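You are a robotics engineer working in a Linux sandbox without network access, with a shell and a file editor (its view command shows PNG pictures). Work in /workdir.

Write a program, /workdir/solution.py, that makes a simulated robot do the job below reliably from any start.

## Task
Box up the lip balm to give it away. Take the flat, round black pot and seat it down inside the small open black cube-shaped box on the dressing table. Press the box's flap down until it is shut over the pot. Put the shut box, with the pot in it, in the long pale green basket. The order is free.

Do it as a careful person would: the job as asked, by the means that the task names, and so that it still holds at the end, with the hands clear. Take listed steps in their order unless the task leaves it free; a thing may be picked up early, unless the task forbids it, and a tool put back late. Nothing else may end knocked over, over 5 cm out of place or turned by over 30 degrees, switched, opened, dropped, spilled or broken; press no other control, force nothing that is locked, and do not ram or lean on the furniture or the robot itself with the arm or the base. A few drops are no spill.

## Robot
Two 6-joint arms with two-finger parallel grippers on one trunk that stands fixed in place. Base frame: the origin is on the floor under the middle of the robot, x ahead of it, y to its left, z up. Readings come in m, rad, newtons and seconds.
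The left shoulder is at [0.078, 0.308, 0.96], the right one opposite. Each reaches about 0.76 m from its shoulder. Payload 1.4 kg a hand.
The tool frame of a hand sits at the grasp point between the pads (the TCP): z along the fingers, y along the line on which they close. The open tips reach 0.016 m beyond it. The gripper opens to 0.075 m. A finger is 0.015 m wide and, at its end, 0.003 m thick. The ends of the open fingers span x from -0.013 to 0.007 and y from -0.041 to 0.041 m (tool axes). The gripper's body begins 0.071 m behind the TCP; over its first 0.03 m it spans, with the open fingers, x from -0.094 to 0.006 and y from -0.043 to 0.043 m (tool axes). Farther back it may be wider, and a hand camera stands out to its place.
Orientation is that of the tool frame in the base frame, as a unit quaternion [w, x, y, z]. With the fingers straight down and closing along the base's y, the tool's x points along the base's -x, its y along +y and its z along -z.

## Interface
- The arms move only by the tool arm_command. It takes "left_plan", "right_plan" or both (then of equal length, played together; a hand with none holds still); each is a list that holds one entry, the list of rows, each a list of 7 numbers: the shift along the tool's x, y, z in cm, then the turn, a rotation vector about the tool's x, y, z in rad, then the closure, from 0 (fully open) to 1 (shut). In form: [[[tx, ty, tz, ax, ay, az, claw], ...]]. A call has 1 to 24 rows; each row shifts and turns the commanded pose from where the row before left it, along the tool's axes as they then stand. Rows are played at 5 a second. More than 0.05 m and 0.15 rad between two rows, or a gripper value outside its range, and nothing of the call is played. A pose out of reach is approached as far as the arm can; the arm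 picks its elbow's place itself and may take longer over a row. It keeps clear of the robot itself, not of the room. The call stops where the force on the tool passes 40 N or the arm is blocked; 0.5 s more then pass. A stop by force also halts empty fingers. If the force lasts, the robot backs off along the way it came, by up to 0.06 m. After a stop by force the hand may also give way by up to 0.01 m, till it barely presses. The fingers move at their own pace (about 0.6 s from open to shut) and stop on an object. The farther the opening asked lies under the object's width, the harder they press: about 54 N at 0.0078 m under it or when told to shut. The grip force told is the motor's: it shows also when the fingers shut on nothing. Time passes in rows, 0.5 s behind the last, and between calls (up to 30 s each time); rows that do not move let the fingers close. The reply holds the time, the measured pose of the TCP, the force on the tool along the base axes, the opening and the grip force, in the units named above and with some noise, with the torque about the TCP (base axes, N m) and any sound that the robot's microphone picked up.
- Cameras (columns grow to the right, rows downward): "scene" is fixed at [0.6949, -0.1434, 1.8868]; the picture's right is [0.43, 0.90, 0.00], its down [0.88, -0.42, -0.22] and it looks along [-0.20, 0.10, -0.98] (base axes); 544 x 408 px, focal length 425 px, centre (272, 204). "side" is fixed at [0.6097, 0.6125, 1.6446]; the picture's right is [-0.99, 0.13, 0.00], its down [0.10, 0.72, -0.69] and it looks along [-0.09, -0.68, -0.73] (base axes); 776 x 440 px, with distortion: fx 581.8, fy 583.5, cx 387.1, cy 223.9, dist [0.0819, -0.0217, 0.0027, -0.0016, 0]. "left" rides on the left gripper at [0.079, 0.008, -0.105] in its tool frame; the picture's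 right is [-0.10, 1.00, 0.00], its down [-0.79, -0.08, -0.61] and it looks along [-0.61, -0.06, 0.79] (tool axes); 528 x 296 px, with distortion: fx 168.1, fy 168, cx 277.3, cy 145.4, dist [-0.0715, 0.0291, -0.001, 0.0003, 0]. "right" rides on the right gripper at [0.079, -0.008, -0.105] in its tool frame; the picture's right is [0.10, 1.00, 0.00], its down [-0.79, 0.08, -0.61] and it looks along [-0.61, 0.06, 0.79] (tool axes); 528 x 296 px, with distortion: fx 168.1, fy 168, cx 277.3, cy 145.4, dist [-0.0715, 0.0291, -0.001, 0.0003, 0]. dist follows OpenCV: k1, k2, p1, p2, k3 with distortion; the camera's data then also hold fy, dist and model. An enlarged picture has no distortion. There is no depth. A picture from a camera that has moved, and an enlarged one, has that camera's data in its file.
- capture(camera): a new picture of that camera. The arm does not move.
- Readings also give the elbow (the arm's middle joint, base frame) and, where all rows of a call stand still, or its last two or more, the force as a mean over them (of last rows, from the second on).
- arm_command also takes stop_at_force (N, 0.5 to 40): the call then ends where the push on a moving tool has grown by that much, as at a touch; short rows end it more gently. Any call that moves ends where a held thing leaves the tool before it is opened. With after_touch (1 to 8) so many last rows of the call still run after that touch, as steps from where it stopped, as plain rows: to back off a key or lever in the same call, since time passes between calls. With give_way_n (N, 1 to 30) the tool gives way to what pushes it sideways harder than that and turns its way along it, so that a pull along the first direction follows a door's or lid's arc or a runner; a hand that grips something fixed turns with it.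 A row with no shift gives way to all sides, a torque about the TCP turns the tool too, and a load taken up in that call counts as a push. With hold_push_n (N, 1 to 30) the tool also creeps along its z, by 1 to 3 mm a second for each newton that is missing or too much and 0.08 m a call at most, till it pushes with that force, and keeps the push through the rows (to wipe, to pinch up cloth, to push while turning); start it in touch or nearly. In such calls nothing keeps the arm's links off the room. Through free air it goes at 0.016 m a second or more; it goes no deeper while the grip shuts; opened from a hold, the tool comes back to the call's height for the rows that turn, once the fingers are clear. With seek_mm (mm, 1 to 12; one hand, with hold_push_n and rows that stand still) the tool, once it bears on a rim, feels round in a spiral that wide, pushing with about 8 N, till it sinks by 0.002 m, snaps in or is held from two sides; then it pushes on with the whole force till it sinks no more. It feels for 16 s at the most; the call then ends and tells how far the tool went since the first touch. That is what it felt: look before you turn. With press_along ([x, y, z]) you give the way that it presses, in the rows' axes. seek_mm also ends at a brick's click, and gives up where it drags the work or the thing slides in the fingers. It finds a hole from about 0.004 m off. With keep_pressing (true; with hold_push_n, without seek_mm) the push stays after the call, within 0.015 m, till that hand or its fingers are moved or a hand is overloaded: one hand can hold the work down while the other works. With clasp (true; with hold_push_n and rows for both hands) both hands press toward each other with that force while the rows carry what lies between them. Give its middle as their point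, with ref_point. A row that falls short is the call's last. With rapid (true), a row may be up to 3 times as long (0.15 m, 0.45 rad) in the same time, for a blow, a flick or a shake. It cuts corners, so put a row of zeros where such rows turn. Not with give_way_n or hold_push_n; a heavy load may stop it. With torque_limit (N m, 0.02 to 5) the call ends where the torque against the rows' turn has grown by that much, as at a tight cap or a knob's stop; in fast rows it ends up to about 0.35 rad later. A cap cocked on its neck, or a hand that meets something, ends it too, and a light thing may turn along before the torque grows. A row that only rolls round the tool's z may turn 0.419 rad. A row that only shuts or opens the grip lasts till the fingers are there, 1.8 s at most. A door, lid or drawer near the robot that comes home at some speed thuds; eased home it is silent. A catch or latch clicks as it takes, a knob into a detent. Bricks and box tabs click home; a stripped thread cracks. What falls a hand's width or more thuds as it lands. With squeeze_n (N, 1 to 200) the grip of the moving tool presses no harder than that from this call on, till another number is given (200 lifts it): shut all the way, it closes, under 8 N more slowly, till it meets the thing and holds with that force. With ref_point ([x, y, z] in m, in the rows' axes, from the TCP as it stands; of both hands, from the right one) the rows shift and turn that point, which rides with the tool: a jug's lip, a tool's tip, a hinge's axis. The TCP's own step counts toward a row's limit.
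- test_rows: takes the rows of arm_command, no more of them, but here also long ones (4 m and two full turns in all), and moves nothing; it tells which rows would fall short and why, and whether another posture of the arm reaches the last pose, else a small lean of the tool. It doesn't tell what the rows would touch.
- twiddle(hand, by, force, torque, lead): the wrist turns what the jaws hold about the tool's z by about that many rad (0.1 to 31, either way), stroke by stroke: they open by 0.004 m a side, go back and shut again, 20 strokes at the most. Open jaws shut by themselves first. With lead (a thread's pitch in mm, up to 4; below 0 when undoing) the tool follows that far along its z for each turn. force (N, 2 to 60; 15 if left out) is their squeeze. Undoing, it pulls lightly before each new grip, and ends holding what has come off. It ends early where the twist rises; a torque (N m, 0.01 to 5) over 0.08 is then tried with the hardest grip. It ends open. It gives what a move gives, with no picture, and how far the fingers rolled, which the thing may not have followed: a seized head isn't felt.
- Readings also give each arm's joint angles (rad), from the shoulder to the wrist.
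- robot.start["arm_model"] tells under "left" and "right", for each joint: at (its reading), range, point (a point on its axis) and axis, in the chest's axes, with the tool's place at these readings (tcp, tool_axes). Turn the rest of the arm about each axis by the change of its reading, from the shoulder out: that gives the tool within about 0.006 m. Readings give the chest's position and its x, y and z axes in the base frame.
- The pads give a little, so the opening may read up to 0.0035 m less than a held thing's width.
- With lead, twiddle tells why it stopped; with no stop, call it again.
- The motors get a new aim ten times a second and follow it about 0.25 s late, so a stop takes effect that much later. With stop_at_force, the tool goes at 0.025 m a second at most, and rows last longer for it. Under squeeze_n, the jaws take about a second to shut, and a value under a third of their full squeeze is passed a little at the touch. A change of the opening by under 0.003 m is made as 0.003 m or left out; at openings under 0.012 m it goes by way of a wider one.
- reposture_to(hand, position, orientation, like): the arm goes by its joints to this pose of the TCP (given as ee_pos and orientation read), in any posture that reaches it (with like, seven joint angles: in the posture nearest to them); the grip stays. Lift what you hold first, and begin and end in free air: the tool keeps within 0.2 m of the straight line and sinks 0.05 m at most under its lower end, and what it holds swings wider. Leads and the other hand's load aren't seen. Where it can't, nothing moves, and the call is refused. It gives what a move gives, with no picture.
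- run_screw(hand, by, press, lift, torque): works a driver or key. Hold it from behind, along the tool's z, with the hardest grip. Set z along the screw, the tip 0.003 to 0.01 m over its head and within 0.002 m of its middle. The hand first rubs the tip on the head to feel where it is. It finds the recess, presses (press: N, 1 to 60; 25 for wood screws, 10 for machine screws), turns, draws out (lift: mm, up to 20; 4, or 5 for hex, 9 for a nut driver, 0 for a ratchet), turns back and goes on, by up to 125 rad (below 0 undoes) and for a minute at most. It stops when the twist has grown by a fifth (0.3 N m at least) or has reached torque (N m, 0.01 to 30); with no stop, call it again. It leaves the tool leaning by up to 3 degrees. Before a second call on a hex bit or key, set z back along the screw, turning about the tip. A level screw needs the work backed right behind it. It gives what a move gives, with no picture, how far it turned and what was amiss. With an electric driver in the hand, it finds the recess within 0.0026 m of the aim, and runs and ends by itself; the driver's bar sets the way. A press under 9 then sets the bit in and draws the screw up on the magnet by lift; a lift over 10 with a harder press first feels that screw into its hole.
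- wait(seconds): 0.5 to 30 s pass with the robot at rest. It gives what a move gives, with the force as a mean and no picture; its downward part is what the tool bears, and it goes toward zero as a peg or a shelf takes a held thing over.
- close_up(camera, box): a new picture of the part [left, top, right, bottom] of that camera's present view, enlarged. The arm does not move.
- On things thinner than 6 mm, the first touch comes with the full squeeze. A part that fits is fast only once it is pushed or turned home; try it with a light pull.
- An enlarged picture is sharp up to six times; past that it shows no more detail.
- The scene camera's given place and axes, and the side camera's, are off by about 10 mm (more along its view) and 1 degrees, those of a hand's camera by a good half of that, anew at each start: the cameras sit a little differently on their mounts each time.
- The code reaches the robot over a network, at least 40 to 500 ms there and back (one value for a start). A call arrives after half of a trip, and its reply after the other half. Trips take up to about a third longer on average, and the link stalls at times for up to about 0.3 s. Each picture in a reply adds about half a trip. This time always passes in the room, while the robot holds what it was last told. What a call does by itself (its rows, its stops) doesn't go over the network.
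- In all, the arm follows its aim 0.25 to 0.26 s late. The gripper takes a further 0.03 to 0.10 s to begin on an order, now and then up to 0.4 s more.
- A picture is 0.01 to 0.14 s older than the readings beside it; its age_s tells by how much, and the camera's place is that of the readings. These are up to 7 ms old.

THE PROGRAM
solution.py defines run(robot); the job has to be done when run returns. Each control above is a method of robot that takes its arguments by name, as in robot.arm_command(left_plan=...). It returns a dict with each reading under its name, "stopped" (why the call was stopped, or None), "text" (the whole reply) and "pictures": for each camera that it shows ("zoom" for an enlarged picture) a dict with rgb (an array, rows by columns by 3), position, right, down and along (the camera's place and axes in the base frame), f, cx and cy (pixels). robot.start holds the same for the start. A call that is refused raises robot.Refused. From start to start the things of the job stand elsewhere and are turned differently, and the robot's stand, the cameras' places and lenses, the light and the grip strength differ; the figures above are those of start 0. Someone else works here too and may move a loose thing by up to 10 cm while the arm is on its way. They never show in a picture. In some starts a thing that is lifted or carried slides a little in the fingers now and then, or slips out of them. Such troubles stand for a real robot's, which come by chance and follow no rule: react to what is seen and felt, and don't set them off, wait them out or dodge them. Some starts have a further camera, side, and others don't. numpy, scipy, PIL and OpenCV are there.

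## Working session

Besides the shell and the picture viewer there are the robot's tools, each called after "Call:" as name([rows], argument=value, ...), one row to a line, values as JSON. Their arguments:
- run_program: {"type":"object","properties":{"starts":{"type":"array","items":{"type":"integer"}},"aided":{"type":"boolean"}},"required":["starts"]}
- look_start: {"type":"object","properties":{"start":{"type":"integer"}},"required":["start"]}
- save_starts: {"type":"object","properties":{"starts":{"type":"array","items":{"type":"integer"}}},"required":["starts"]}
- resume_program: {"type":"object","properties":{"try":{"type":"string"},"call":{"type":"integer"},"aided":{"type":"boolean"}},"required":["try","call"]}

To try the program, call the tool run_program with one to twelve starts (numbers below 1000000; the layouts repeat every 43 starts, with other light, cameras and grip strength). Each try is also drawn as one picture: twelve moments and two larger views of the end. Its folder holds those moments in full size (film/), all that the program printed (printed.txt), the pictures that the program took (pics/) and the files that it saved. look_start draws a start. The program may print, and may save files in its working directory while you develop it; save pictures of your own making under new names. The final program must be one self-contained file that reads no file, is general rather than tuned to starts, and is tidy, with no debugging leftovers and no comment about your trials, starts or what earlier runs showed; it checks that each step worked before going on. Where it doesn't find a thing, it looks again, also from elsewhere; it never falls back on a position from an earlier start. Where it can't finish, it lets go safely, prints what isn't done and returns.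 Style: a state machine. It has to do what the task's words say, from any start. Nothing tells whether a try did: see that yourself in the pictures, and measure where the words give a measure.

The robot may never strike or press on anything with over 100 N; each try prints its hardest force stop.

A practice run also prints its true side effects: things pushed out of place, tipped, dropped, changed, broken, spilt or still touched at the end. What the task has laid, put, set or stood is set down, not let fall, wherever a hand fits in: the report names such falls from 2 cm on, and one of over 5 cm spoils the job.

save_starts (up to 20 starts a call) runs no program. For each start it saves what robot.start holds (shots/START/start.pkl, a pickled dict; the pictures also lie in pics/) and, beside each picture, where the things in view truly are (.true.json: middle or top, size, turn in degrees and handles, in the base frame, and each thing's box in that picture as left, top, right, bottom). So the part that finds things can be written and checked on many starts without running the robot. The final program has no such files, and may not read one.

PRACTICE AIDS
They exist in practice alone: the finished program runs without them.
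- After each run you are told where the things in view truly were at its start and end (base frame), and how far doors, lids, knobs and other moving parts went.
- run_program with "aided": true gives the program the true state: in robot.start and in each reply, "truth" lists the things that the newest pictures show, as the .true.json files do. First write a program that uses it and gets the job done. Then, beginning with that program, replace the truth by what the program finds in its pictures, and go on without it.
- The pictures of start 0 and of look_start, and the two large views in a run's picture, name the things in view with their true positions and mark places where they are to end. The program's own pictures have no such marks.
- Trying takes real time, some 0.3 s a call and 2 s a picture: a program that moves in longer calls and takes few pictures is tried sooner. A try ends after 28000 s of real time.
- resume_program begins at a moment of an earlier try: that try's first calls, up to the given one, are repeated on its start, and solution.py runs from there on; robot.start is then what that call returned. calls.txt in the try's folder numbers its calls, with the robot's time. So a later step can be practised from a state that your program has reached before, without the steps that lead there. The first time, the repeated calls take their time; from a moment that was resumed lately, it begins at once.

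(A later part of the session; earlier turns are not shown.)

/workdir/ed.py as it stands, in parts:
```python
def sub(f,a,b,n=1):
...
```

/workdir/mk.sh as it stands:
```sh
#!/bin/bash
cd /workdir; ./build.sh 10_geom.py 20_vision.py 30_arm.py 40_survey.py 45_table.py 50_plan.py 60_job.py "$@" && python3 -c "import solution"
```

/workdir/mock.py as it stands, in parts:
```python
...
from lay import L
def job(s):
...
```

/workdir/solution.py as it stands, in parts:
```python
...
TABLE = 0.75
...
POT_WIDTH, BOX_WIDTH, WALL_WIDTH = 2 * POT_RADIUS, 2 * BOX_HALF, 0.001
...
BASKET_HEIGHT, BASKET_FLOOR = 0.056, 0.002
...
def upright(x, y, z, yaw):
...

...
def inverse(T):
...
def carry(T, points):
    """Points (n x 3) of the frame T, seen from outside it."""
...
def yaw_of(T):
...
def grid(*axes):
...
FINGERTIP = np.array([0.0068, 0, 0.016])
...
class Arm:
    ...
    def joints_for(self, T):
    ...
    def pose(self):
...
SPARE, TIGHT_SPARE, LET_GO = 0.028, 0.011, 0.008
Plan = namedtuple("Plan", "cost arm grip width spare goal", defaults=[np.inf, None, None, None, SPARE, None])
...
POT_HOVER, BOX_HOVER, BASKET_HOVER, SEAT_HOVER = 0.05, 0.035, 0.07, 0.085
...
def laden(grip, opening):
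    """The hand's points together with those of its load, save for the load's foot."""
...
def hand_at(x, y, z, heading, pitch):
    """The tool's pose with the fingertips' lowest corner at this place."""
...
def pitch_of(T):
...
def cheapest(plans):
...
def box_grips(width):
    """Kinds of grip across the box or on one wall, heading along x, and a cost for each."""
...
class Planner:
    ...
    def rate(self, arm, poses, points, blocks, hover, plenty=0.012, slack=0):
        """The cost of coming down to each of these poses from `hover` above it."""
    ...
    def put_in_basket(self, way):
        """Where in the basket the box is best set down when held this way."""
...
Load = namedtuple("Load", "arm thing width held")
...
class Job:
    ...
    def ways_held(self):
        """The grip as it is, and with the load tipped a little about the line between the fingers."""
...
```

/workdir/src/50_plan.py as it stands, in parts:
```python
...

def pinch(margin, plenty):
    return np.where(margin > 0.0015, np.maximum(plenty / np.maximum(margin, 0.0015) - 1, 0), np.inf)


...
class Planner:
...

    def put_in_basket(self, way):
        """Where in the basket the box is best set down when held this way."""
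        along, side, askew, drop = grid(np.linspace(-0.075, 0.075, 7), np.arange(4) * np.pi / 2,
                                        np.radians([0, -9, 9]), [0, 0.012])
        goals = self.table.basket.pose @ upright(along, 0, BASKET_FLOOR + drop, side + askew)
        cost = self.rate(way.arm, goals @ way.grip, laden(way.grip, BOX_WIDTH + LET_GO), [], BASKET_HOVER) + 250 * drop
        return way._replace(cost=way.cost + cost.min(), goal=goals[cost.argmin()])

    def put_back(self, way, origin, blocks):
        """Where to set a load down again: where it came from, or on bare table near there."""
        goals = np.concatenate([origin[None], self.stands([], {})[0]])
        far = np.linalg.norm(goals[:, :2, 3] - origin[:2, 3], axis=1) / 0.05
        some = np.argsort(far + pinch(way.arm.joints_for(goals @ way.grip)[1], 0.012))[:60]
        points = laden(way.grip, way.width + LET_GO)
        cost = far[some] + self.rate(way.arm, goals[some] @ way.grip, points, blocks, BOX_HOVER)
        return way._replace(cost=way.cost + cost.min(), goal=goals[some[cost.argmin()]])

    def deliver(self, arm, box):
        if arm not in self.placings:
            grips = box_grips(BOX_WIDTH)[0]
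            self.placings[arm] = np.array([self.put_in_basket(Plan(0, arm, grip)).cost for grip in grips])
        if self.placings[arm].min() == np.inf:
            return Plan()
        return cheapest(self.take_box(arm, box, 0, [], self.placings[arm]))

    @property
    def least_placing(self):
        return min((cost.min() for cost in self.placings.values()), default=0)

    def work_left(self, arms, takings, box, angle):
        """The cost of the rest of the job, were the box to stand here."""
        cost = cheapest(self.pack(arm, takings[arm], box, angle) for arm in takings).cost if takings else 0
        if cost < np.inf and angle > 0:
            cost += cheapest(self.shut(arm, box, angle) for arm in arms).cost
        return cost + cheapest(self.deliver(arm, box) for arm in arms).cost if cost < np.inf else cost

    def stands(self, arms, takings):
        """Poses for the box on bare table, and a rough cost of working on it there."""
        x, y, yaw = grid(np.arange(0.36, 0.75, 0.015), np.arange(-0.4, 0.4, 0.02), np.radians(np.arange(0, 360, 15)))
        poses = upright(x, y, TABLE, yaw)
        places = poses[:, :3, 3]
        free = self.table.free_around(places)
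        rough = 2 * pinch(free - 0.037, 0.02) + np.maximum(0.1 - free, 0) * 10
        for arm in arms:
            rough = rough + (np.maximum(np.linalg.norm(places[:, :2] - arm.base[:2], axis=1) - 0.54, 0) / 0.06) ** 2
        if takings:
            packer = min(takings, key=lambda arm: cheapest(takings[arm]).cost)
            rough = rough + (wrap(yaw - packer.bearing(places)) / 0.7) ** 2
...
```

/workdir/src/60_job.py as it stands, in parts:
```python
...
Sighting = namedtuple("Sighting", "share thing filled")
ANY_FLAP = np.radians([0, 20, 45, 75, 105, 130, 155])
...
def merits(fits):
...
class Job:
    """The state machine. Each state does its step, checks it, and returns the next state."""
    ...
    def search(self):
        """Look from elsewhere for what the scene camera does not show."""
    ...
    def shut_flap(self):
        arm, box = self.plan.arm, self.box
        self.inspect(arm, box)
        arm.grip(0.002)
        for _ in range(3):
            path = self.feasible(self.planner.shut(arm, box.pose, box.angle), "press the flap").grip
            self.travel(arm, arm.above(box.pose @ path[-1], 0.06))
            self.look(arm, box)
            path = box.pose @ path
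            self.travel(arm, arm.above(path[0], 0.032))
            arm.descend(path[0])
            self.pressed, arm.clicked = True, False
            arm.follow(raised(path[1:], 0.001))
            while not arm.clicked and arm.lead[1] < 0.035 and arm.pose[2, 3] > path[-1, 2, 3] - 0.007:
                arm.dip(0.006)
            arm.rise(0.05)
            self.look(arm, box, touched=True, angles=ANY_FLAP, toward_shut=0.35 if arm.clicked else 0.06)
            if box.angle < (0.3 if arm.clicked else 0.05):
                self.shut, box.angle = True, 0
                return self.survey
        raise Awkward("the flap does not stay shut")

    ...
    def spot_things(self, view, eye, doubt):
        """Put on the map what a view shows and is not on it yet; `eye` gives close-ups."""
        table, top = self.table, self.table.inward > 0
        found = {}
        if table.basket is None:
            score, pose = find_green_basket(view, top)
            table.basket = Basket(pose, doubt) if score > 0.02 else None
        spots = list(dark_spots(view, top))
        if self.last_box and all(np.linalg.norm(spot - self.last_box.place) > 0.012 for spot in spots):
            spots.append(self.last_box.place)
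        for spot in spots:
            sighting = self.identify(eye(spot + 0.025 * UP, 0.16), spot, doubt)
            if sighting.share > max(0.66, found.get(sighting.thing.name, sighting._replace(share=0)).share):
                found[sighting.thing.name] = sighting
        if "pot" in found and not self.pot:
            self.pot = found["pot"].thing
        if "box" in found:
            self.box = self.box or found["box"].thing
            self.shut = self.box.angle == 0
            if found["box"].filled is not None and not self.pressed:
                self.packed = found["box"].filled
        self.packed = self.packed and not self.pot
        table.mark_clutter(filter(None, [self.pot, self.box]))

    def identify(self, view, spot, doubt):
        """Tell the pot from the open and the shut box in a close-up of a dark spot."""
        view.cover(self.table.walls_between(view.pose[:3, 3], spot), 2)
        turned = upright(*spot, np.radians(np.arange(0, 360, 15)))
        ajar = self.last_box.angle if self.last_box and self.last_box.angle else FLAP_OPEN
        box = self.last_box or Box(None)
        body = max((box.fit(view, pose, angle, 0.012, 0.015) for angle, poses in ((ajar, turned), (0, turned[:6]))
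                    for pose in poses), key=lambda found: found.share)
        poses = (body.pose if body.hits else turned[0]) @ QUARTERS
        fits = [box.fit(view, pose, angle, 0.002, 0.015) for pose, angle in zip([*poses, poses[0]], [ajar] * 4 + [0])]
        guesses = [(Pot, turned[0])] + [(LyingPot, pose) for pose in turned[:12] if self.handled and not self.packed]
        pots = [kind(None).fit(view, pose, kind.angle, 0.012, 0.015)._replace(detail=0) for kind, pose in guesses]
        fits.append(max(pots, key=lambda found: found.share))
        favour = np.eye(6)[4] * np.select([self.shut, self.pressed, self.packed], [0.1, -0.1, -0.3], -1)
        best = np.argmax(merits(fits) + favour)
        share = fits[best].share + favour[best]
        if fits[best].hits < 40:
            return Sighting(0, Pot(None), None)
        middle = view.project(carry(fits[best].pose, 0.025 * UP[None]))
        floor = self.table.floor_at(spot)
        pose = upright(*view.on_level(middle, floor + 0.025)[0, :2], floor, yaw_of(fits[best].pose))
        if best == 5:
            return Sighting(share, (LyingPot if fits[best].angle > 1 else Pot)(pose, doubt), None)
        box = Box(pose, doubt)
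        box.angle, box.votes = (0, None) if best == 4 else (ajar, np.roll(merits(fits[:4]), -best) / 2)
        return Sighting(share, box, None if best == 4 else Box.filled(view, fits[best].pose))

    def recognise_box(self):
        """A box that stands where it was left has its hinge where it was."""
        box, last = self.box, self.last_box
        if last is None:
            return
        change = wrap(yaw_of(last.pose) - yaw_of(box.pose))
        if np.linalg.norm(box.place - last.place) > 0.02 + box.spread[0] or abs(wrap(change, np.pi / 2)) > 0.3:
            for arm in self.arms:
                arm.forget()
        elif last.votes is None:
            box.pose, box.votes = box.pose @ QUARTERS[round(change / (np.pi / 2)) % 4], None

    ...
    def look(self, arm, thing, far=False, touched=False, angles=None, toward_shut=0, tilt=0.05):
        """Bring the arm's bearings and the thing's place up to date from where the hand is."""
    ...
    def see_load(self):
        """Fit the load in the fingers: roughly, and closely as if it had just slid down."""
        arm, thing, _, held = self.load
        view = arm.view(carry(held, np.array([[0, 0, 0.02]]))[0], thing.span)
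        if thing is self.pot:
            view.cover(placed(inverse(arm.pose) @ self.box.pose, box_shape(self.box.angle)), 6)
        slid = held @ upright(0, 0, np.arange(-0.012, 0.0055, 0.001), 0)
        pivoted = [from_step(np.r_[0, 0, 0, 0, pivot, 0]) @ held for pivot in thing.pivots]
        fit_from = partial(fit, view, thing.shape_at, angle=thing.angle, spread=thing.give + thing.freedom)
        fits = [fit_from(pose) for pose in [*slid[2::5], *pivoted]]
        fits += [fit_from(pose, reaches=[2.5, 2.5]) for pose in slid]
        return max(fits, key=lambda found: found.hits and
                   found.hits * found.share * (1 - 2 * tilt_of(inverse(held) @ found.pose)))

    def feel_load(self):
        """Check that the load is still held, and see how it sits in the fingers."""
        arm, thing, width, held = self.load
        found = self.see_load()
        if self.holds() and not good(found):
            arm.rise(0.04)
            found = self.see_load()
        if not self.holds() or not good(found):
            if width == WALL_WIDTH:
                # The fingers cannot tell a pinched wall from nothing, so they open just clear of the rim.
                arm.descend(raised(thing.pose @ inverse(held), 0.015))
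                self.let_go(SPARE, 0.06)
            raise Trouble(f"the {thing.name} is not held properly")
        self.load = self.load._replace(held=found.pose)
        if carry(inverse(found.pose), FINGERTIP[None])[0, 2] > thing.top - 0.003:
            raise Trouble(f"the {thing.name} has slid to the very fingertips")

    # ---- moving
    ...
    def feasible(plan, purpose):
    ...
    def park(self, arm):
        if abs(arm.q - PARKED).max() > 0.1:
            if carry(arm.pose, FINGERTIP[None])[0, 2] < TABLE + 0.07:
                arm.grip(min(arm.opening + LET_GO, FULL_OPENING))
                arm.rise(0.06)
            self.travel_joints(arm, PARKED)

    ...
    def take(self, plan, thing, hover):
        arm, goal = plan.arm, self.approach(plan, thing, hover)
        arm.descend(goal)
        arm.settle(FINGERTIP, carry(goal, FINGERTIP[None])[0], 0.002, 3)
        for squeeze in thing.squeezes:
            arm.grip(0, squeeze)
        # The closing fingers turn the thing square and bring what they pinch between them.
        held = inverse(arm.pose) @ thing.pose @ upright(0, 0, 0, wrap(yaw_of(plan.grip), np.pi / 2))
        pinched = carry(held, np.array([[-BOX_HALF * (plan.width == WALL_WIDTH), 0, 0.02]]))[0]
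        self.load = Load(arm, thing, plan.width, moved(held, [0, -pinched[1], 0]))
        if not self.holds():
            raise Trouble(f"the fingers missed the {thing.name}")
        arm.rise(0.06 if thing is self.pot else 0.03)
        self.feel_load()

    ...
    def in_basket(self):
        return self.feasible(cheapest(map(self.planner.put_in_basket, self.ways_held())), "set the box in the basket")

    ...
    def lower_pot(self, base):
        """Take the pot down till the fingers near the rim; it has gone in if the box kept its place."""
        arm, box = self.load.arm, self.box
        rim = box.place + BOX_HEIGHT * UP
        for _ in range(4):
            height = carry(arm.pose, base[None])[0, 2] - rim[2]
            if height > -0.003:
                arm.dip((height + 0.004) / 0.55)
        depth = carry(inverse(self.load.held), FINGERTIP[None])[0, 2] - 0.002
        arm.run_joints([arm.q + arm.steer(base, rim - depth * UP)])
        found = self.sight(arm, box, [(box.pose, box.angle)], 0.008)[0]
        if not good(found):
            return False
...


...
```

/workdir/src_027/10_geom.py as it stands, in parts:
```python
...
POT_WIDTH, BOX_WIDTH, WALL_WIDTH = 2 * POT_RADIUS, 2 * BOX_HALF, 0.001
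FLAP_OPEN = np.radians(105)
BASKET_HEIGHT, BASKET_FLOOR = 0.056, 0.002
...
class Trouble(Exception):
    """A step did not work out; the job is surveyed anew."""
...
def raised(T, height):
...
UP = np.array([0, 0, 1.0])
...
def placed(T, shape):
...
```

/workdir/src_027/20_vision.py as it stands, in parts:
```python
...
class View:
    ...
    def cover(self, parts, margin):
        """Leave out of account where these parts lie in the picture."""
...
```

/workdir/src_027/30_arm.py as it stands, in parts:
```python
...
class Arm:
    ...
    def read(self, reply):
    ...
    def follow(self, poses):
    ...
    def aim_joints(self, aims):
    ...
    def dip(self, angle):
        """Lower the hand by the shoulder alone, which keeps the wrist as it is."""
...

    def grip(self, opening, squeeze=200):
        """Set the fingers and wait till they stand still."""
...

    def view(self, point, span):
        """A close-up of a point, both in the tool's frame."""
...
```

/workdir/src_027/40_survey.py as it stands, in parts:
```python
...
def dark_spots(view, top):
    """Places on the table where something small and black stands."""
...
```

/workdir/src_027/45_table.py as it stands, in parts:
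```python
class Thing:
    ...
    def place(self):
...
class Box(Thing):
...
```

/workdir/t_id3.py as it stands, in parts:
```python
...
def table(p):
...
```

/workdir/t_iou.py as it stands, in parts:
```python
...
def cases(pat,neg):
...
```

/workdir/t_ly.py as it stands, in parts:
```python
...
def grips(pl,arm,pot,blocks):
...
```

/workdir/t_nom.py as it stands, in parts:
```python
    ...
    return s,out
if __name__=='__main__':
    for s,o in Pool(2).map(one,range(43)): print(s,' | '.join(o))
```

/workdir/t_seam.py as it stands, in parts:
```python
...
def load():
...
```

```bash
cd /workdir; cat > t_tip2.py <<'E'
import re,glob,sys,numpy as np
R=[]
f=lambda s:[float(x) for x in s.split()]
for d in sorted(sum((glob.glob('runs/%s_*'%p) for p in sys.argv[1:]),[])):
    try: L=open(d+'/out.txt').read().split('\n')
    except Exception: continue
    on=False
    for l in L:
        if l.startswith('  take '):
            on='take pot' in l and 'pot 90' not in l and 'pot 270' not in l; looks=0
            if on: p=int(re.search(r' p(\d+)',l)[1]); plan=f(re.search(r'tip \[([^\]]*)\]',l)[1])[2]
        if not on: continue
        if ' l pot ' in l: looks+=1
        if 'settle' in l: st=f(re.search(r'\[([^\]]*)\]',l)[1])[2]
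        if 'grip moved' in l: gm=f(re.search(r'\[([^\]]*)\]',l)[1])
        if 'slid' in l:
            sl=f(re.search(r'slid \[([^\]]*)\]',l)[1]); tip=f(re.search(r'tip \[([^\]]*)\]',l)[1]); R.append((p,looks,plan,st,gm[2],sl[2],tip[2],gm[0],sl[0],tip[0],d[5:])); on=False
A=np.array([r[:-1] for r in R]); np.set_printoptions(precision=1,suppress=True,linewidth=200)
print('pitch looks plan settle gripmove slid tip | gmx slx tipx')
for lo,hi in((0,30),(31,40),(41,70)):
    for lk in(1,2):
        B=A[(A[:,0]>=lo)&(A[:,0]<=hi)&(A[:,1]==lk)]
        if len(B): print(len(B),B.mean(0),B.std(0)[3:])
for r in sorted(R,key=lambda r:r[6])[:12]: print(r)
E
python3 t_tip2.py '02[3-9]'
```

```text
pitch looks plan settle gripmove slid tip | gmx slx tipx
4 [30.   1.  12.  -0.4 -0.8  0.7 10.4  0.5  0.  -0.6] [0.9 1.8 0.2 1.8 1.4 0.  2.2]
8 [28.8  2.  12.   0.8 -3.   0.6  9.3 -0.3 -0.4 -1.3] [0.9 2.4 0.4 2.4 1.7 0.6 1.4]
25 [37.6  1.  12.   0.3 -0.7  0.8 11.   0.5 -0.3 -0.2] [1.1 1.4 1.5 3.  1.3 1.  2.5]
3 [38.3  2.  12.  -0.2 -1.6  0.5  9.8  0.9 -0.1  0.8] [1.4 1.1 0.2 1.5 1.2 0.3 1.3]
26 [49.6  1.  12.  -0.2 -0.3  0.8 10.9  0.4 -0.9 -0. ] [0.9 1.  1.  1.5 1.  1.1 1.9]
5 [57.   2.  12.   0.6 -1.   0.4 11.8  0.   0.5 -0.5] [1.9 1.9 0.2 2.8 0.9 0.8 0.9]
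(35, 1, 12.0, -1.8, -3.5, 6.9, -0.1, -1.7, 3.8, -6.4, '029_start138')
(25, 2, 12.0, 1.4, -7.5, 0.4, 5.7, -3.2, -0.3, -3.4, '028_start2009')
(30, 2, 12.0, -1.3, -3.5, 1.1, 6.4, -1.2, -1.3, -1.2, '029_start2030')
(55, 2, 12.0, -0.8, -3.0, 0.4, 7.9, -1.5, 0.0, -0.0, '027_start33')
(30, 2, 12.0, 1.6, -5.3, 0.7, 8.0, -2.3, -0.9, -1.7, '028_start2030')
(40, 1, 12.0, -2.4, -0.2, 0.9, 8.2, -0.0, 0.0, -3.0, '027_start15')
(35, 1, 12.0, 1.6, -4.6, 0.5, 8.3, -2.0, -0.8, -2.5, '024_start160')
(40, 2, 12.0, -1.9, -1.6, 0.2, 8.3, -0.8, 0.1, -0.2, '027_start15')
(45, 1, 12.0, -1.2, -1.2, 1.5, 8.5, -0.4, -1.2, -0.5, '024_start204')
(30, 2, 12.0, 1.6, -3.5, 1.1, 8.5, 0.1, -0.7, -2.0, '027_start2')
(30, 1, 12.0, 0.7, -3.6, 0.7, 8.5, -1.2, 0.0, -2.3, '027_start9')
(55, 1, 12.0, -0.8, -0.4, 1.2, 8.7, 0.2, -2.7, 0.2, '028_start2044')
```

```bash
cd /workdir; sed -n 96,215p runs/028_start2044/out.txt | grep -E "^[A-Z]|take|slid|!!|set_down|basket|grip moved|let_go" | cut -c1-190; grep -l "start(base" runs/*/calls.txt 2>/dev/null | head -0; for d in runs/02[2-7]_start{23,66,109,152,195,238,281}; do [ -f $d/out.txt ] && echo $d && grep -E "DELIVER|!!|take box|set_down" $d/out.txt | tail -4; done
```

```text
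SURVEY t=242 real=269 
CHOOSE t=251 real=282 
DELIVER t=251 real=286 right 10.0 w=0.0432
    #35 r basket 0.74 0.56 0.74 0.59 0.44 0.53 0.74 0.49 0.73 0.73 hits 105 fl 0 sd [0.5 1.6 1. ]
  take box 0 cost 7.2 w 43 spare 28 p65 sw-38 tip [ 0.  0. 32.]
      grip moved hand [-0.4  0.5 -3.5]
      grip moved hand [0. 0. 0.]
      slid [ 1.8  0.1  0.9  3.   0.7 -7.7] tip [-2.1  0.6 28.8] pitch 62 w 42.6 pot=([0.601, -0.034, 0.785], -156.0, 1) box=([0.6, -0.033, 0.792], 171.0, 1) flap=-0.0
  !! Awkward in deliver: there is no way to set the box in the basket
RECOVER t=301 real=322 
  set_down [615. -20. 750.] p62 sw-3 cost 0.1 tilt 0
  let_go at [616.2 -19.9 752. ] in box [0. 0. 2.]
SURVEY t=316 real=334 
CHOOSE t=323 real=346 
MOVE_BOX t=323 real=350 right 14.9 w=0.0432
  take box 0 cost 14.9 w 43 spare 28 p35 sw-4 tip [ 0.  0. 18.]
      grip moved hand [0.7 1.1 0. ]
      grip moved hand [0.  0.2 0.1]
      slid [ 0.   1.1 -0.4  1.6 -0.1  0. ] tip [ 0.   0.6 20. ] pitch 33 w 42.6 pot=([0.6, -0.027, 0.788], -124.0, 1) box=([0.599, -0.027, 0.795], -157.0, 1) flap=-0.0
  set_down [615.   0. 750.] p33 sw2 cost 14.6 tilt 0
  let_go at [615.2  -1.7 750.3] in box [-0.  -0.   0.3]
SURVEY t=375 real=389 
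CHOOSE t=382 real=399 
DELIVER t=382 real=403 right 10.8 w=0.0432
    #48 r basket 0.74 0.46 0.72 0.62 0.59 0.56 0.71 0.51 0.71 0.71 hits 104 fl 0 sd [0.5 1.8 1.2]
  take box 0 cost 7.3 w 43 spare 28 p65 sw3 tip [ 0.  0. 32.]
      grip moved hand [-0.   0.3 -0.3]
      grip moved hand [ 0.2 -0.3 -0.1]
      slid [ 1.2  0.8  0.6  1.8  1.1 -5.2] tip [-1.6 -0.7 28.9] pitch 63 w 42.9 pot=([0.605, -0.015, 0.787], -118.0, 1) box=([0.604, -0.015, 0.794], -151.0, 1) flap=-0.0
    #53 r basket 0.94 0.87 0.91 0.78 0.82 0.81 0.84 0.85 0.85 0.91 hits 51 fl 0 sd [2.  3.3 0.8]
      slid [ 0.8  0.3  0.6  2.3  0.  -2.1] tip [-2.4  0.  28.3] pitch 60 w 42.6 pot=([0.77, -0.165, 0.844], -106.0, 7) box=([0.769, -0.166, 0.851], -139.0, 7) flap=-0.0
  !! Awkward in deliver: there is no way to set the box in the basket
RECOVER t=438 real=441 
  set_down [613.8  -1.  750. ] p60 sw10 cost 0.0 tilt 0
  let_go at [615.4  -0.5 751.7] in box [0.  0.  1.7]
SURVEY t=454 real=455 
CHOOSE t=462 real=464 
MOVE_BOX t=462 real=467 right 12.5 w=0.0432
  take box 0 cost 12.5 w 43 spare 28 p35 sw8 tip [ 0.  0. 18.]
      grip moved hand [-1.1 -0.9 -4. ]
      grip moved hand [ 0.4  0.3 -0. ]
      slid [-0.4  2.   0.2  2.1  0.5 -0.6] tip [ 0.2 -1.  15.8] pitch 33 w 42.3 pot=([0.608, -0.006, 0.787], -112.0, 1) box=([0.607, -0.006, 0.794], -145.0, 1) flap=0.1
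  set_down [615.   0. 750.] p33 sw2 cost 12.1 tilt 0
  let_go at [615.3  -0.9 750.6] in box [0.  0.  0.6]
SURVEY t=515 real=507 
CHOOSE t=522 real=517 
DELIVER t=522 real=518 right 7.6 w=0.0432
    #63 r basket 0.74 0.72 0.75 0.69 0.61 0.59 0.74 0.74 0.75 0.73 hits 85 fl 0 sd [0.9 5.4 2.5]
  take box 0 cost 7.2 w 43 spare 28 p65 sw1 tip [ 0.  0. 32.]
      grip moved hand [-0.1  0.2 -0.3]
      grip moved hand [ 0.1 -0.2 -0. ]
      slid [ 1.4  1.6  0.9  2.6  0.9 -5.8] tip [-1.8 -0.8 29.9] pitch 62 w 42.6 pot=([0.602, -0.01, 0.787], -116.0, 1) box=([0.601, -0.01, 0.794], -151.0, 1) flap=-0.0
    #68 r basket 0.84 0.88 0.90 0.92 0.73 0.85 0.87 0.81 0.65 0.90 hits 48 fl 0 sd [2.2 3.6 0.8]
runs/024_start281
  set_down [615. -40. 750.] p45 sw51 cost 24.4 tilt 0
DELIVER t=225 real=291 right 8.0 w=0.0432
  take box p65 sw-40 tip [ 0.  0. 32.]
  set_down [ 781.9 -154.2  764. ] p70 sw25 cost 6.9 tilt 5
```

```bash
cd /workdir; export OMP_NUM_THREADS=1 OPENBLAS_NUM_THREADS=1; ./mk.sh; cat > t_del.py <<'E'
import mock,sys,numpy as np
from solution import *
from multiprocessing import Pool
def one(s):
    j=mock.job(s); pl=j.planner; rng=np.random.default_rng(s); arm=j.arms[1]; grips,lik=box_grips(BOX_WIDTH)
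    c=np.array([pl.put_in_basket(Plan(0,arm,g)).cost for g in grips])+lik; g=grips[c.argmin()]
    if c.min()<2.5: return None
    B=j.table.basket.pose.copy(); R=[]
    for n in range(25):
        tip=carry(g,FINGERTIP[None])[0]+rng.normal([-.0015,0,-.002],[.0015,.001,.002]); G=hand_at(*tip,rng.normal(0,.03),pitch_of(g)+rng.normal(-.04,.035))
        j.table.basket.pose=B@upright(*rng.normal(0,.005,2),0,rng.normal(0,.02)); j.load=Load(arm,j.box,BOX_WIDTH,inverse(G))
        p=cheapest(map(pl.put_in_basket,j.ways_held())); R.append((p.cost,p.goal[2,3]-TABLE-BASKET_FLOOR if p.cost<np.inf else 1))
    R=np.array(R); return '%d c%.1f p%.0f z%.0f inf %d median %.1f drops %s'%(s,c.min(),np.degrees(pitch_of(g)),carry(g,FINGERTIP[None])[0,2]*1000,(R[:,0]==np.inf).sum(),np.median(R[:,0]),dict(zip(*np.unique((R[:,1]*1000).round().astype(int).tolist(),return_counts=True))))
if __name__=='__main__':
    for r in Pool(2).map(one,range(43)):
        if r: print(r.replace('np.int64',''))
E
time python3 t_del.py
```

```text
6 c4.9 p45 z32 inf 0 median 5.2 drops {(0): (5), (12): (20)}
11 c4.1 p35 z32 inf 0 median 4.9 drops {(0): (11), (12): (14)}
14 c3.9 p25 z32 inf 0 median 4.4 drops {(0): (18), (12): (7)}
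18 c3.6 p50 z32 inf 0 median 2.7 drops {(0): (23), (12): (2)}
21 c12.4 p65 z35 inf 20 median inf drops {(12): (5), (1000): (20)}
23 c11.2 p65 z35 inf 22 median inf drops {(12): (3), (1000): (22)}
25 c3.5 p50 z32 inf 0 median 2.5 drops {(0): (25)}
27 c2.9 p20 z32 inf 0 median 4.4 drops {(0): (16), (12): (9)}
33 c4.6 p40 z32 inf 0 median 5.0 drops {(0): (9), (12): (16)}
36 c3.0 p50 z32 inf 0 median 2.0 drops {(0): (23), (12): (2)}
37 c2.8 p50 z32 inf 0 median 1.8 drops {(0): (25)}
real	0m34.131s
user	0m59.846s
sys	0m0.493s
```

```bash
cd /workdir; export OMP_NUM_THREADS=1 OPENBLAS_NUM_THREADS=1; cat > t_del2.py <<'E'
import mock,sys,numpy as np
from solution import *
np.set_printoptions(precision=1,suppress=True,linewidth=220)
for s in(21,23):
    j=mock.job(s); pl=j.planner; arm=j.arms[1]; grips,lik=box_grips(BOX_WIDTH); print(s,j.table.basket.pose[:2,3]*1000-arm.error[6:8]*1000,np.degrees(yaw_of(j.table.basket.pose)))
    for drop in(0,.012,.018,.024,.03):
        along,side,askew=grid(np.linspace(-.075,.075,7),np.arange(4)*np.pi/2,np.radians([0,-9,9]))
        goals=j.table.basket.pose@upright(along,0,BASKET_FLOOR+drop,side+askew)
        C=np.array([pl.rate(arm,goals@g,laden(g,BOX_WIDTH+LET_GO),[],BASKET_HOVER) for g in grips]); c=C.min(1); k=np.argsort(c+lik)[:3]
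        print('  drop',drop,'feasible',(c<np.inf).sum(),['p%.0f %s c%.1f+%.1f al%.0f room%.0f'%(np.degrees(pitch_of(grips[i])),carry(grips[i],FINGERTIP[None])[0,[0,2]]*1000,c[i],lik[i],along[C[i].argmin()]*1000,1000*arm.joints_for(goals[C[i].argmin()]@grips[i])[1]) for i in k])
    for al in(.08,.085,.09):
        along,side,askew=grid([-al,al],np.arange(4)*np.pi/2,np.radians([0,-9,9]))
        goals=j.table.basket.pose@upright(along,0,BASKET_FLOOR+.012,side+askew)
        c=np.array([pl.rate(arm,goals@g,laden(g,BOX_WIDTH+LET_GO),[],BASKET_HOVER) for g in grips]).min(1); print('  along',al,(c<np.inf).sum(),(c+lik).min())
E
python3 t_del2.py
```

```text
21 [ 806. -184.] 96.00000000000001
  drop 0 feasible 0 ['p10 [-8. 18.] cinf+0.6 al-75 room-225', 'p10 [-8. 26.] cinf+0.6 al-75 room-226', 'p10 [-8. 32.] cinf+1.2 al-75 room-227']
  drop 0.012 feasible 2 ['p65 [-15.  35.] c5.8+3.6 al-25 room5', 'p65 [-12.  35.] c6.5+3.1 al-25 room2', 'p10 [-8. 18.] cinf+0.6 al-75 room-226']
  drop 0.018 feasible 4 ['p65 [-15.  35.] c1.9+3.6 al-25 room5', 'p65 [-15.  32.] c2.5+3.2 al-25 room5', 'p65 [-12.  35.] c5.3+3.1 al-25 room2']
  drop 0.024 feasible 4 ['p65 [-15.  32.] c1.6+3.2 al-25 room5', 'p65 [-15.  35.] c1.4+3.6 al-25 room5', 'p65 [-12.  32.] c5.1+2.6 al-25 room2']
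  drop 0.03 feasible 4 ['p65 [-15.  32.] c1.4+3.2 al-25 room5', 'p65 [-15.  35.] c1.5+3.6 al-25 room5', 'p65 [-12.  32.] c5.3+2.6 al-25 room2']
  along 0.08 1 10.378134235632967
  along 0.085 1 10.797204804072155
  along 0.09 1 11.974578220693498
23 [ 828. -226.] 136.0
  drop 0 feasible 0 ['p10 [-8. 18.] cinf+0.6 al-75 room-294', 'p10 [-8. 26.] cinf+0.6 al-75 room-295', 'p10 [-8. 32.] cinf+1.2 al-75 room-295']
  drop 0.012 feasible 2 ['p65 [-12.  35.] c5.1+3.1 al75 room7', 'p65 [-15.  35.] c4.7+3.6 al75 room10', 'p10 [-8. 18.] cinf+0.6 al-75 room-295']
  drop 0.018 feasible 5 ['p65 [-12.  32.] c1.8+2.6 al75 room7', 'p65 [-12.  35.] c1.7+3.1 al75 room7', 'p65 [-15.  35.] c1.3+3.6 al75 room10']
  drop 0.024 feasible 6 ['p65 [-12.  32.] c1.0+2.6 al75 room7', 'p65 [-15.  32.] c0.6+3.2 al75 room10', 'p65 [-12.  35.] c0.9+3.1 al75 room7']
  drop 0.03 feasible 7 ['p65 [-12.  32.] c0.9+2.6 al75 room7', 'p65 [-15.  32.] c0.4+3.2 al75 room9', 'p65 [-8. 26.] c2.3+1.4 al75 room4']
  along 0.08 3 7.3445887460568
  along 0.085 2 7.692636839582907
  along 0.09 0 inf
```

```bash
cd /workdir; export OMP_NUM_THREADS=1 OPENBLAS_NUM_THREADS=1; python3 - <<'E'
from ed import *
# 1
sub('30_arm.py','''    def grip(self, opening, squeeze=200):''','''    def rest(self):
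        """Take most of the lead out of the joints, or the hand creeps on when the fingers shake it."""
        self.aim_joints([self.q + 0.3 * self.lead])

    def grip(self, opening, squeeze=200):''')
sub('60_job.py','''        for squeeze in thing.squeezes:
''','''        arm.rest()
        for squeeze in thing.squeezes:
''')
# 2
sub('60_job.py','np.arange(-0.012, 0.0055, 0.001)','np.arange(-0.012, 0.0085, 0.001)')
sub('60_job.py','''        if carry(inverse(found.pose), FINGERTIP[None])[0, 2] > thing.top - 0.003:
            raise Trouble(f"the {thing.name} has slid to the very fingertips")
''','''        if not 0.005 < tip_height(inverse(found.pose)) < thing.top - 0.003:
            raise Trouble(f"the {thing.name} has slid too far in the fingers")
''')
sub('50_plan.py','''def pinch(margin''','''def tip_height(T):
    return carry(T, FINGERTIP[None])[0, 2]


def pinch(margin''')
sub('60_job.py','''            if carry(arm.pose, FINGERTIP[None])[0, 2] < TABLE + 0.07:''','''            if tip_height(arm.pose) < TABLE + 0.07:''')
sub('60_job.py','''carry(inverse(self.load.held), FINGERTIP[None])[0, 2] - 0.002''','''tip_height(inverse(self.load.held)) - 0.002''')
sub('50_plan.py','''        goals = np.concatenate([origin[None], self.stands([], {})[0]])
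''','''        goals = raised(np.concatenate([origin[None], self.stands([], {})[0]]), max(0.005 - tip_height(way.grip), 0))
''')
# 3
sub('60_job.py','''            sighting = self.identify(eye(spot + 0.025 * UP, 0.16), spot, doubt)
            if sighting.share > max(0.66, found.get(sighting.thing.name, sighting._replace(share=0)).share):
                found[sighting.thing.name] = sighting
''','''            for sighting in self.sightings(eye(spot + 0.025 * UP, 0.16), spot, doubt):
                if sighting.share > max(0.66, found.get(sighting.thing.name, sighting._replace(share=0)).share):
                    found[sighting.thing.name] = sighting
''')
sub('60_job.py','''    def identify(self, view, spot, doubt):
        """Tell the pot from the open and the shut box in a close-up of a dark spot."""
''','''    @property
    def astray(self):
        """Whether the pot may have been dropped, and so lie anywhere and anyhow."""
        return self.handled and not self.packed

    def sightings(self, view, spot, doubt):
        """What a close-up of a dark spot shows. The pot may lie so near the box that the two make one spot."""
        first = self.identify(view, spot, doubt)
        others = [self.identify(view, other, doubt) for other in dark_spots(view, self.table.inward > 0)
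                  if self.astray and first.share > 0.5 and np.linalg.norm(other - spot) < 0.07]
        return [first] + [other for other in others if other.thing.name != first.thing.name]

    def identify(self, view, spot, doubt):
        """Tell the pot from the open and the shut box, and cover it up in the view."""
''')
sub('60_job.py','''for pose in turned[:12] if self.handled and not self.packed]''','''for pose in turned[:12] if self.astray]''')
s=open('src/60_job.py').read()
a=s.index('        if best == 5:\n'); b=s.index('    def recognise_box')
s=s[:a]+'''        if best == 5:
            thing = (LyingPot if fits[best].angle > 1 else Pot)(pose, doubt)
        else:
            thing = Box(pose, doubt)
            thing.angle, thing.votes = (0, None) if best == 4 else (ajar, np.roll(merits(fits[:4]), -best) / 2)
        filled = Box.filled(view, fits[best].pose) if best < 4 else None
        view.cover(placed(fits[best].pose, thing.shape_at(fits[best].angle)), 3)
        return Sighting(share, thing, filled)

'''+s[b:]
open('src/60_job.py','w').write(s)
# 4
sub('60_job.py','''        for _ in range(3):
            path = self.feasible(self.planner.shut''','''        for _ in range(4):
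            path = self.feasible(self.planner.shut''')
sub('60_job.py','''            arm.follow(raised(path[1:], 0.001))
            while not arm.clicked and arm.lead[1] < 0.035 and arm.pose[2, 3] > path[-1, 2, 3] - 0.007:
                arm.dip(0.006)
''','''            if box.angle > FLAP_WIDE:
                # A flap that far back shifts the box as it rises, so it is only stood up before the next look.
                arm.follow(path[1:len(path) // 2 + 1])
            else:
                arm.follow(raised(path[1:], 0.001))
                while not arm.clicked and arm.lead[1] < 0.035 and arm.pose[2, 3] > path[-1, 2, 3] - 0.007:
                    arm.dip(0.006)
''')
sub('60_job.py','''            self.look(arm, box, touched=True, angles=ANY_FLAP, toward_shut=0.35 if arm.clicked else 0.06)
''','''            self.look(arm, box, far=box.angle > FLAP_WIDE, touched=True, angles=ANY_FLAP,
                      toward_shut=0.35 if arm.clicked else 0.06)
''')
sub('10_geom.py','FLAP_OPEN = np.radians(105)','FLAP_OPEN, FLAP_WIDE = np.radians([105, 124])')
# 5
sub('50_plan.py','''    def put_in_basket(self, way):
        """Where in the basket the box is best set down when held this way."""''','''    def put_in_basket(self, way, drops=(0, 0.012)):
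        """Where in the basket the box is best set down when held this way. At the end of its
        reach the hand does not fit in, and lets go a little above the floor."""''')
sub('50_plan.py','''np.radians([0, -9, 9]), [0, 0.012])''','''np.radians([0, -9, 9]), drops)''')
sub('50_plan.py','''[], BASKET_HOVER) + 250 * drop
''','''[], BASKET_HOVER)
        cost += (drop / 0.007) ** 2
''')
sub('60_job.py','''        return self.feasible(cheapest(map(self.planner.put_in_basket, self.ways_held())), "set the box in the basket")''','''        plans = [self.planner.put_in_basket(way, drops=(0, 0.012, 0.018, 0.026)) for way in self.ways_held()]
        return self.feasible(cheapest(plans), "set the box in the basket")''')
E
./mk.sh; sed -i 's/p=cheapest(map(pl.put_in_basket,j.ways_held()))/p=cheapest(pl.put_in_basket(w,(0,.012,.018,.026)) for w in j.ways_held())/' t_del.py; python3 t_del.py; cat t_id3.py
```

```text
6 c4.9 p45 z32 inf 0 median 5.1 drops {(0): (4), (12): (21)}
11 c4.1 p35 z32 inf 0 median 4.9 drops {(0): (11), (12): (14)}
14 c3.9 p25 z32 inf 0 median 4.3 drops {(0): (18), (12): (7)}
18 c3.6 p50 z32 inf 0 median 2.7 drops {(0): (23), (12): (2)}
21 c12.3 p65 z35 inf 0 median 9.4 drops {(12): (3), (18): (22)}
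23 c11.1 p65 z35 inf 0 median 9.5 drops {(12): (2), (18): (22), (26): (1)}
25 c3.5 p50 z32 inf 0 median 2.5 drops {(0): (24), (12): (1)}
27 c2.9 p20 z32 inf 0 median 4.4 drops {(0): (16), (12): (9)}
33 c4.6 p40 z32 inf 0 median 5.0 drops {(0): (9), (12): (16)}
36 c3.0 p50 z32 inf 0 median 2.0 drops {(0): (23), (12): (2)}
37 c2.8 p50 z32 inf 0 median 1.8 drops {(0): (25)}
import sys,solution as S,ds,types,numpy as np,pickle,os,time,cv2
from multiprocessing import Pool
np.set_printoptions(precision=2,suppress=True,linewidth=200)
def cases(pat):
    seen=set()
    for e in ds.load(S,pat):
        if e['tag']!='scene' or e['cap'] is None: continue
        v=e['view'](); h,w=v.tone.shape; T=e['truth']
        if 'lip balm box' not in T or 'lip balm box flap' not in T: continue
        spot=np.r_[e['guess'][-1][0][:2,3],S.TABLE] if 0 else v.on_level([[w/2,h/2]],S.TABLE+.025)[0]-[0,0,.025]
        d={k:np.linalg.norm(spot[:2]-T[k]['centre'][:2]) for k in('lip balm box','lip balm pot') if k in T}
        shut=T['lip balm box flap']['now']<5; inb=T['lip balm box']['centre'][2]>.772
        kind=('basket' if inb else 'shut' if shut else 'box') if d['lip balm box']<.04 else 'pot' if d.get('lip balm pot',1)<.04 else 'other' if min(d.values())>.09 else None
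        cam='scene' if v.pose[2,3]>1.75 else 'side' if v.pose[2,3]>1.4 else 'hand'
        key=(e['run'].split('_')[1],kind,tuple(np.round(spot[:2]/.012)),d.get('lip balm pot',1)<.04,cam)
        if key in seen or kind is None: continue
        seen.add(key); e=dict(e); del e['view']
        yield dict(e=e,kind=kind,cam=cam,spot=spot,shut=shut,full=d.get('lip balm pot',1)<.04)
def view(e):
    v=S.View(dict(rgb=cv2.imdecode(e['jpg'],1),f=e['f'],cx=e['c'][0],cy=e['c'][1]),e['pose'])
    v.covered=np.unpackbits(e['cov'])[:v.tone.size].reshape(v.tone.shape); return v
def table(p):
    v=S.View(p,S.camera_pose(p)); t=S.Table(v); t.basket=S.Basket(S.find_green_basket(v,t.inward>0)[1]); return t
def one(c):
    e,kind,shut=c['e'],c['kind'],c['shut']; v=view(e); T=e['truth']
    lb=S.Box(None); lb.angle=0; j=types.SimpleNamespace(last_box=lb if shut else None,shut=bool(shut),pressed=bool(shut),packed=bool(c["full"] and kind!="pot"),table=table(e["cap"]))
    t=time.process_time(); s=S.Job.identify(j,v,c['spot'],0); t=time.process_time()-t
    got=s.thing.name+('0' if s.thing.angle==0 and s.thing.name=='box' else '')
    ye=abs(np.degrees(S.wrap(S.yaw_of(s.thing.pose)-np.radians(T['lip balm box']['yaw']+90),np.pi/2 if shut else 2*np.pi))) if s.share and kind in('box','shut','basket') else 0
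    return got,s.share,ye,s.filled,t
if __name__=='__main__':
    C=[c for c in cases(sys.argv[1]) if len(sys.argv)<3 or c['kind'] in sys.argv[2]]; R={}
    for c,(got,sh,ye,fl,t) in zip(C,Pool(2).map(one,C)):
        kind=c['kind']; R.setdefault((c['cam'],kind),[]).append((sh,ye,t))
        if (kind!='other' and (got!={'box':'box','shut':'box0','pot':'pot','basket':'box0'}[kind] or sh<.7)) or 8<ye%90<82 or (kind=='other' and sh>.58) or (kind=='box' and fl is not None and fl!=c['full']):
            print(c['e']['run'],c['e']['n'],c['cam'],kind,got,'%.2f yaw %.0f'%(sh,ye),fl,c['full'])
    for k in sorted(R): a=np.array(R[k]); print(k,len(a),np.sort(a[:,0])[[0,len(a)//10,len(a)//2,-1]],'t %.1f'%a[:,2].mean())
```

```bash
cd /workdir; export OMP_NUM_THREADS=1 OPENBLAS_NUM_THREADS=1; cat > t_id5.py <<'E'
import sys,solution as S,numpy as np,t_id3 as T
from multiprocessing import Pool
def one(c):
    e=c['e']; v=T.view(e); j=S.Job.__new__(S.Job); j.last_box=None; j.shut=j.pressed=j.packed=False; j.handled=True; j.table=T.table(e['cap'])
    v.covered=v.covered*(c['cam']=='hand'); r=j.sightings(v,c['spot'],0); Tr=e['truth']
    return [(s.thing.name+str(int(np.degrees(s.thing.angle))),round(s.share,2),int(1000*np.linalg.norm(s.thing.place[:2]-Tr['lip balm '+s.thing.name]['centre'][:2]))) for s in r if s.share]
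if __name__=='__main__':
    C=[c for c in T.cases(sys.argv[1]) if c['kind'] in('box','pot') and not (c['kind']=='box' and c['full']) and 'lip balm pot' in c['e']['truth']]; n=0
    for c,r in zip(C,Pool(2).map(one,C)):
        n+=1
        if len(r)!=1 or r[0][0][:3]!=c['kind'] or r[0][1]<.7: print(c['e']['run'],c['e']['n'],c['cam'],c['kind'],r)
    print(n)
E
time python3 t_id5.py '02[7-9]_*'
```

```text
027_start15 31 scene pot [('pot0', np.float64(0.65), 18)]
027_start15 37 side pot [('pot90', np.float64(0.32), 34)]
027_start27 39 scene pot [('pot0', np.float64(1.15), 4), ('box105', np.float64(1.04), 3)]
027_start33 28 scene pot [('pot0', np.float64(0.63), 30)]
027_start9 20 scene pot [('pot90', np.float64(0.45), 4)]
027_start9 29 scene pot [('pot90', np.float64(0.42), 5)]
029_start138 62 scene box [('box105', np.float64(0.58), 27), ('pot0', np.float64(0.96), 28)]
029_start138 67 hand box [('box105', np.float64(0.84), 20), ('pot0', np.float64(0.87), 19)]
029_start138 72 hand box [('box105', np.float64(1.07), 19), ('pot0', np.float64(0.94), 18)]
029_start138 73 hand box [('box105', np.float64(1.07), 24), ('pot0', np.float64(0.98), 25)]
029_start138 78 scene box [('box105', np.float64(0.58), 27), ('pot0', np.float64(0.97), 28)]
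029_start138 81 side box [('box105', np.float64(0.9), 17), ('pot0', np.float64(0.7), 16)]
029_start138 84 hand box [('box105', np.float64(0.84), 21), ('pot0', np.float64(0.87), 19)]
029_start138 87 hand box [('box105', np.float64(0.84), 18), ('pot90', np.float64(0.78), 13)]
029_start138 89 hand box [('box105', np.float64(1.06), 18), ('pot0', np.float64(0.95), 18)]
029_start138 115 hand box [('box105', np.float64(0.84), 21), ('pot0', np.float64(0.87), 20)]
029_start138 149 hand box [('box105', np.float64(0.84), 21), ('pot0', np.float64(0.85), 20)]
123
real	2m28.696s
user	4m42.045s
sys	0m1.294s
```

```bash
cd /workdir; ./mk.sh x_log.py; python3 -c "print([(s,s%43) for s in (3031,3074,3033,3005,3012,3019,3026,3040)])"
```

```text
[(3031, 21), (3074, 21), (3033, 23), (3005, 38), (3012, 2), (3019, 9), (3026, 16), (3040, 30)]
```

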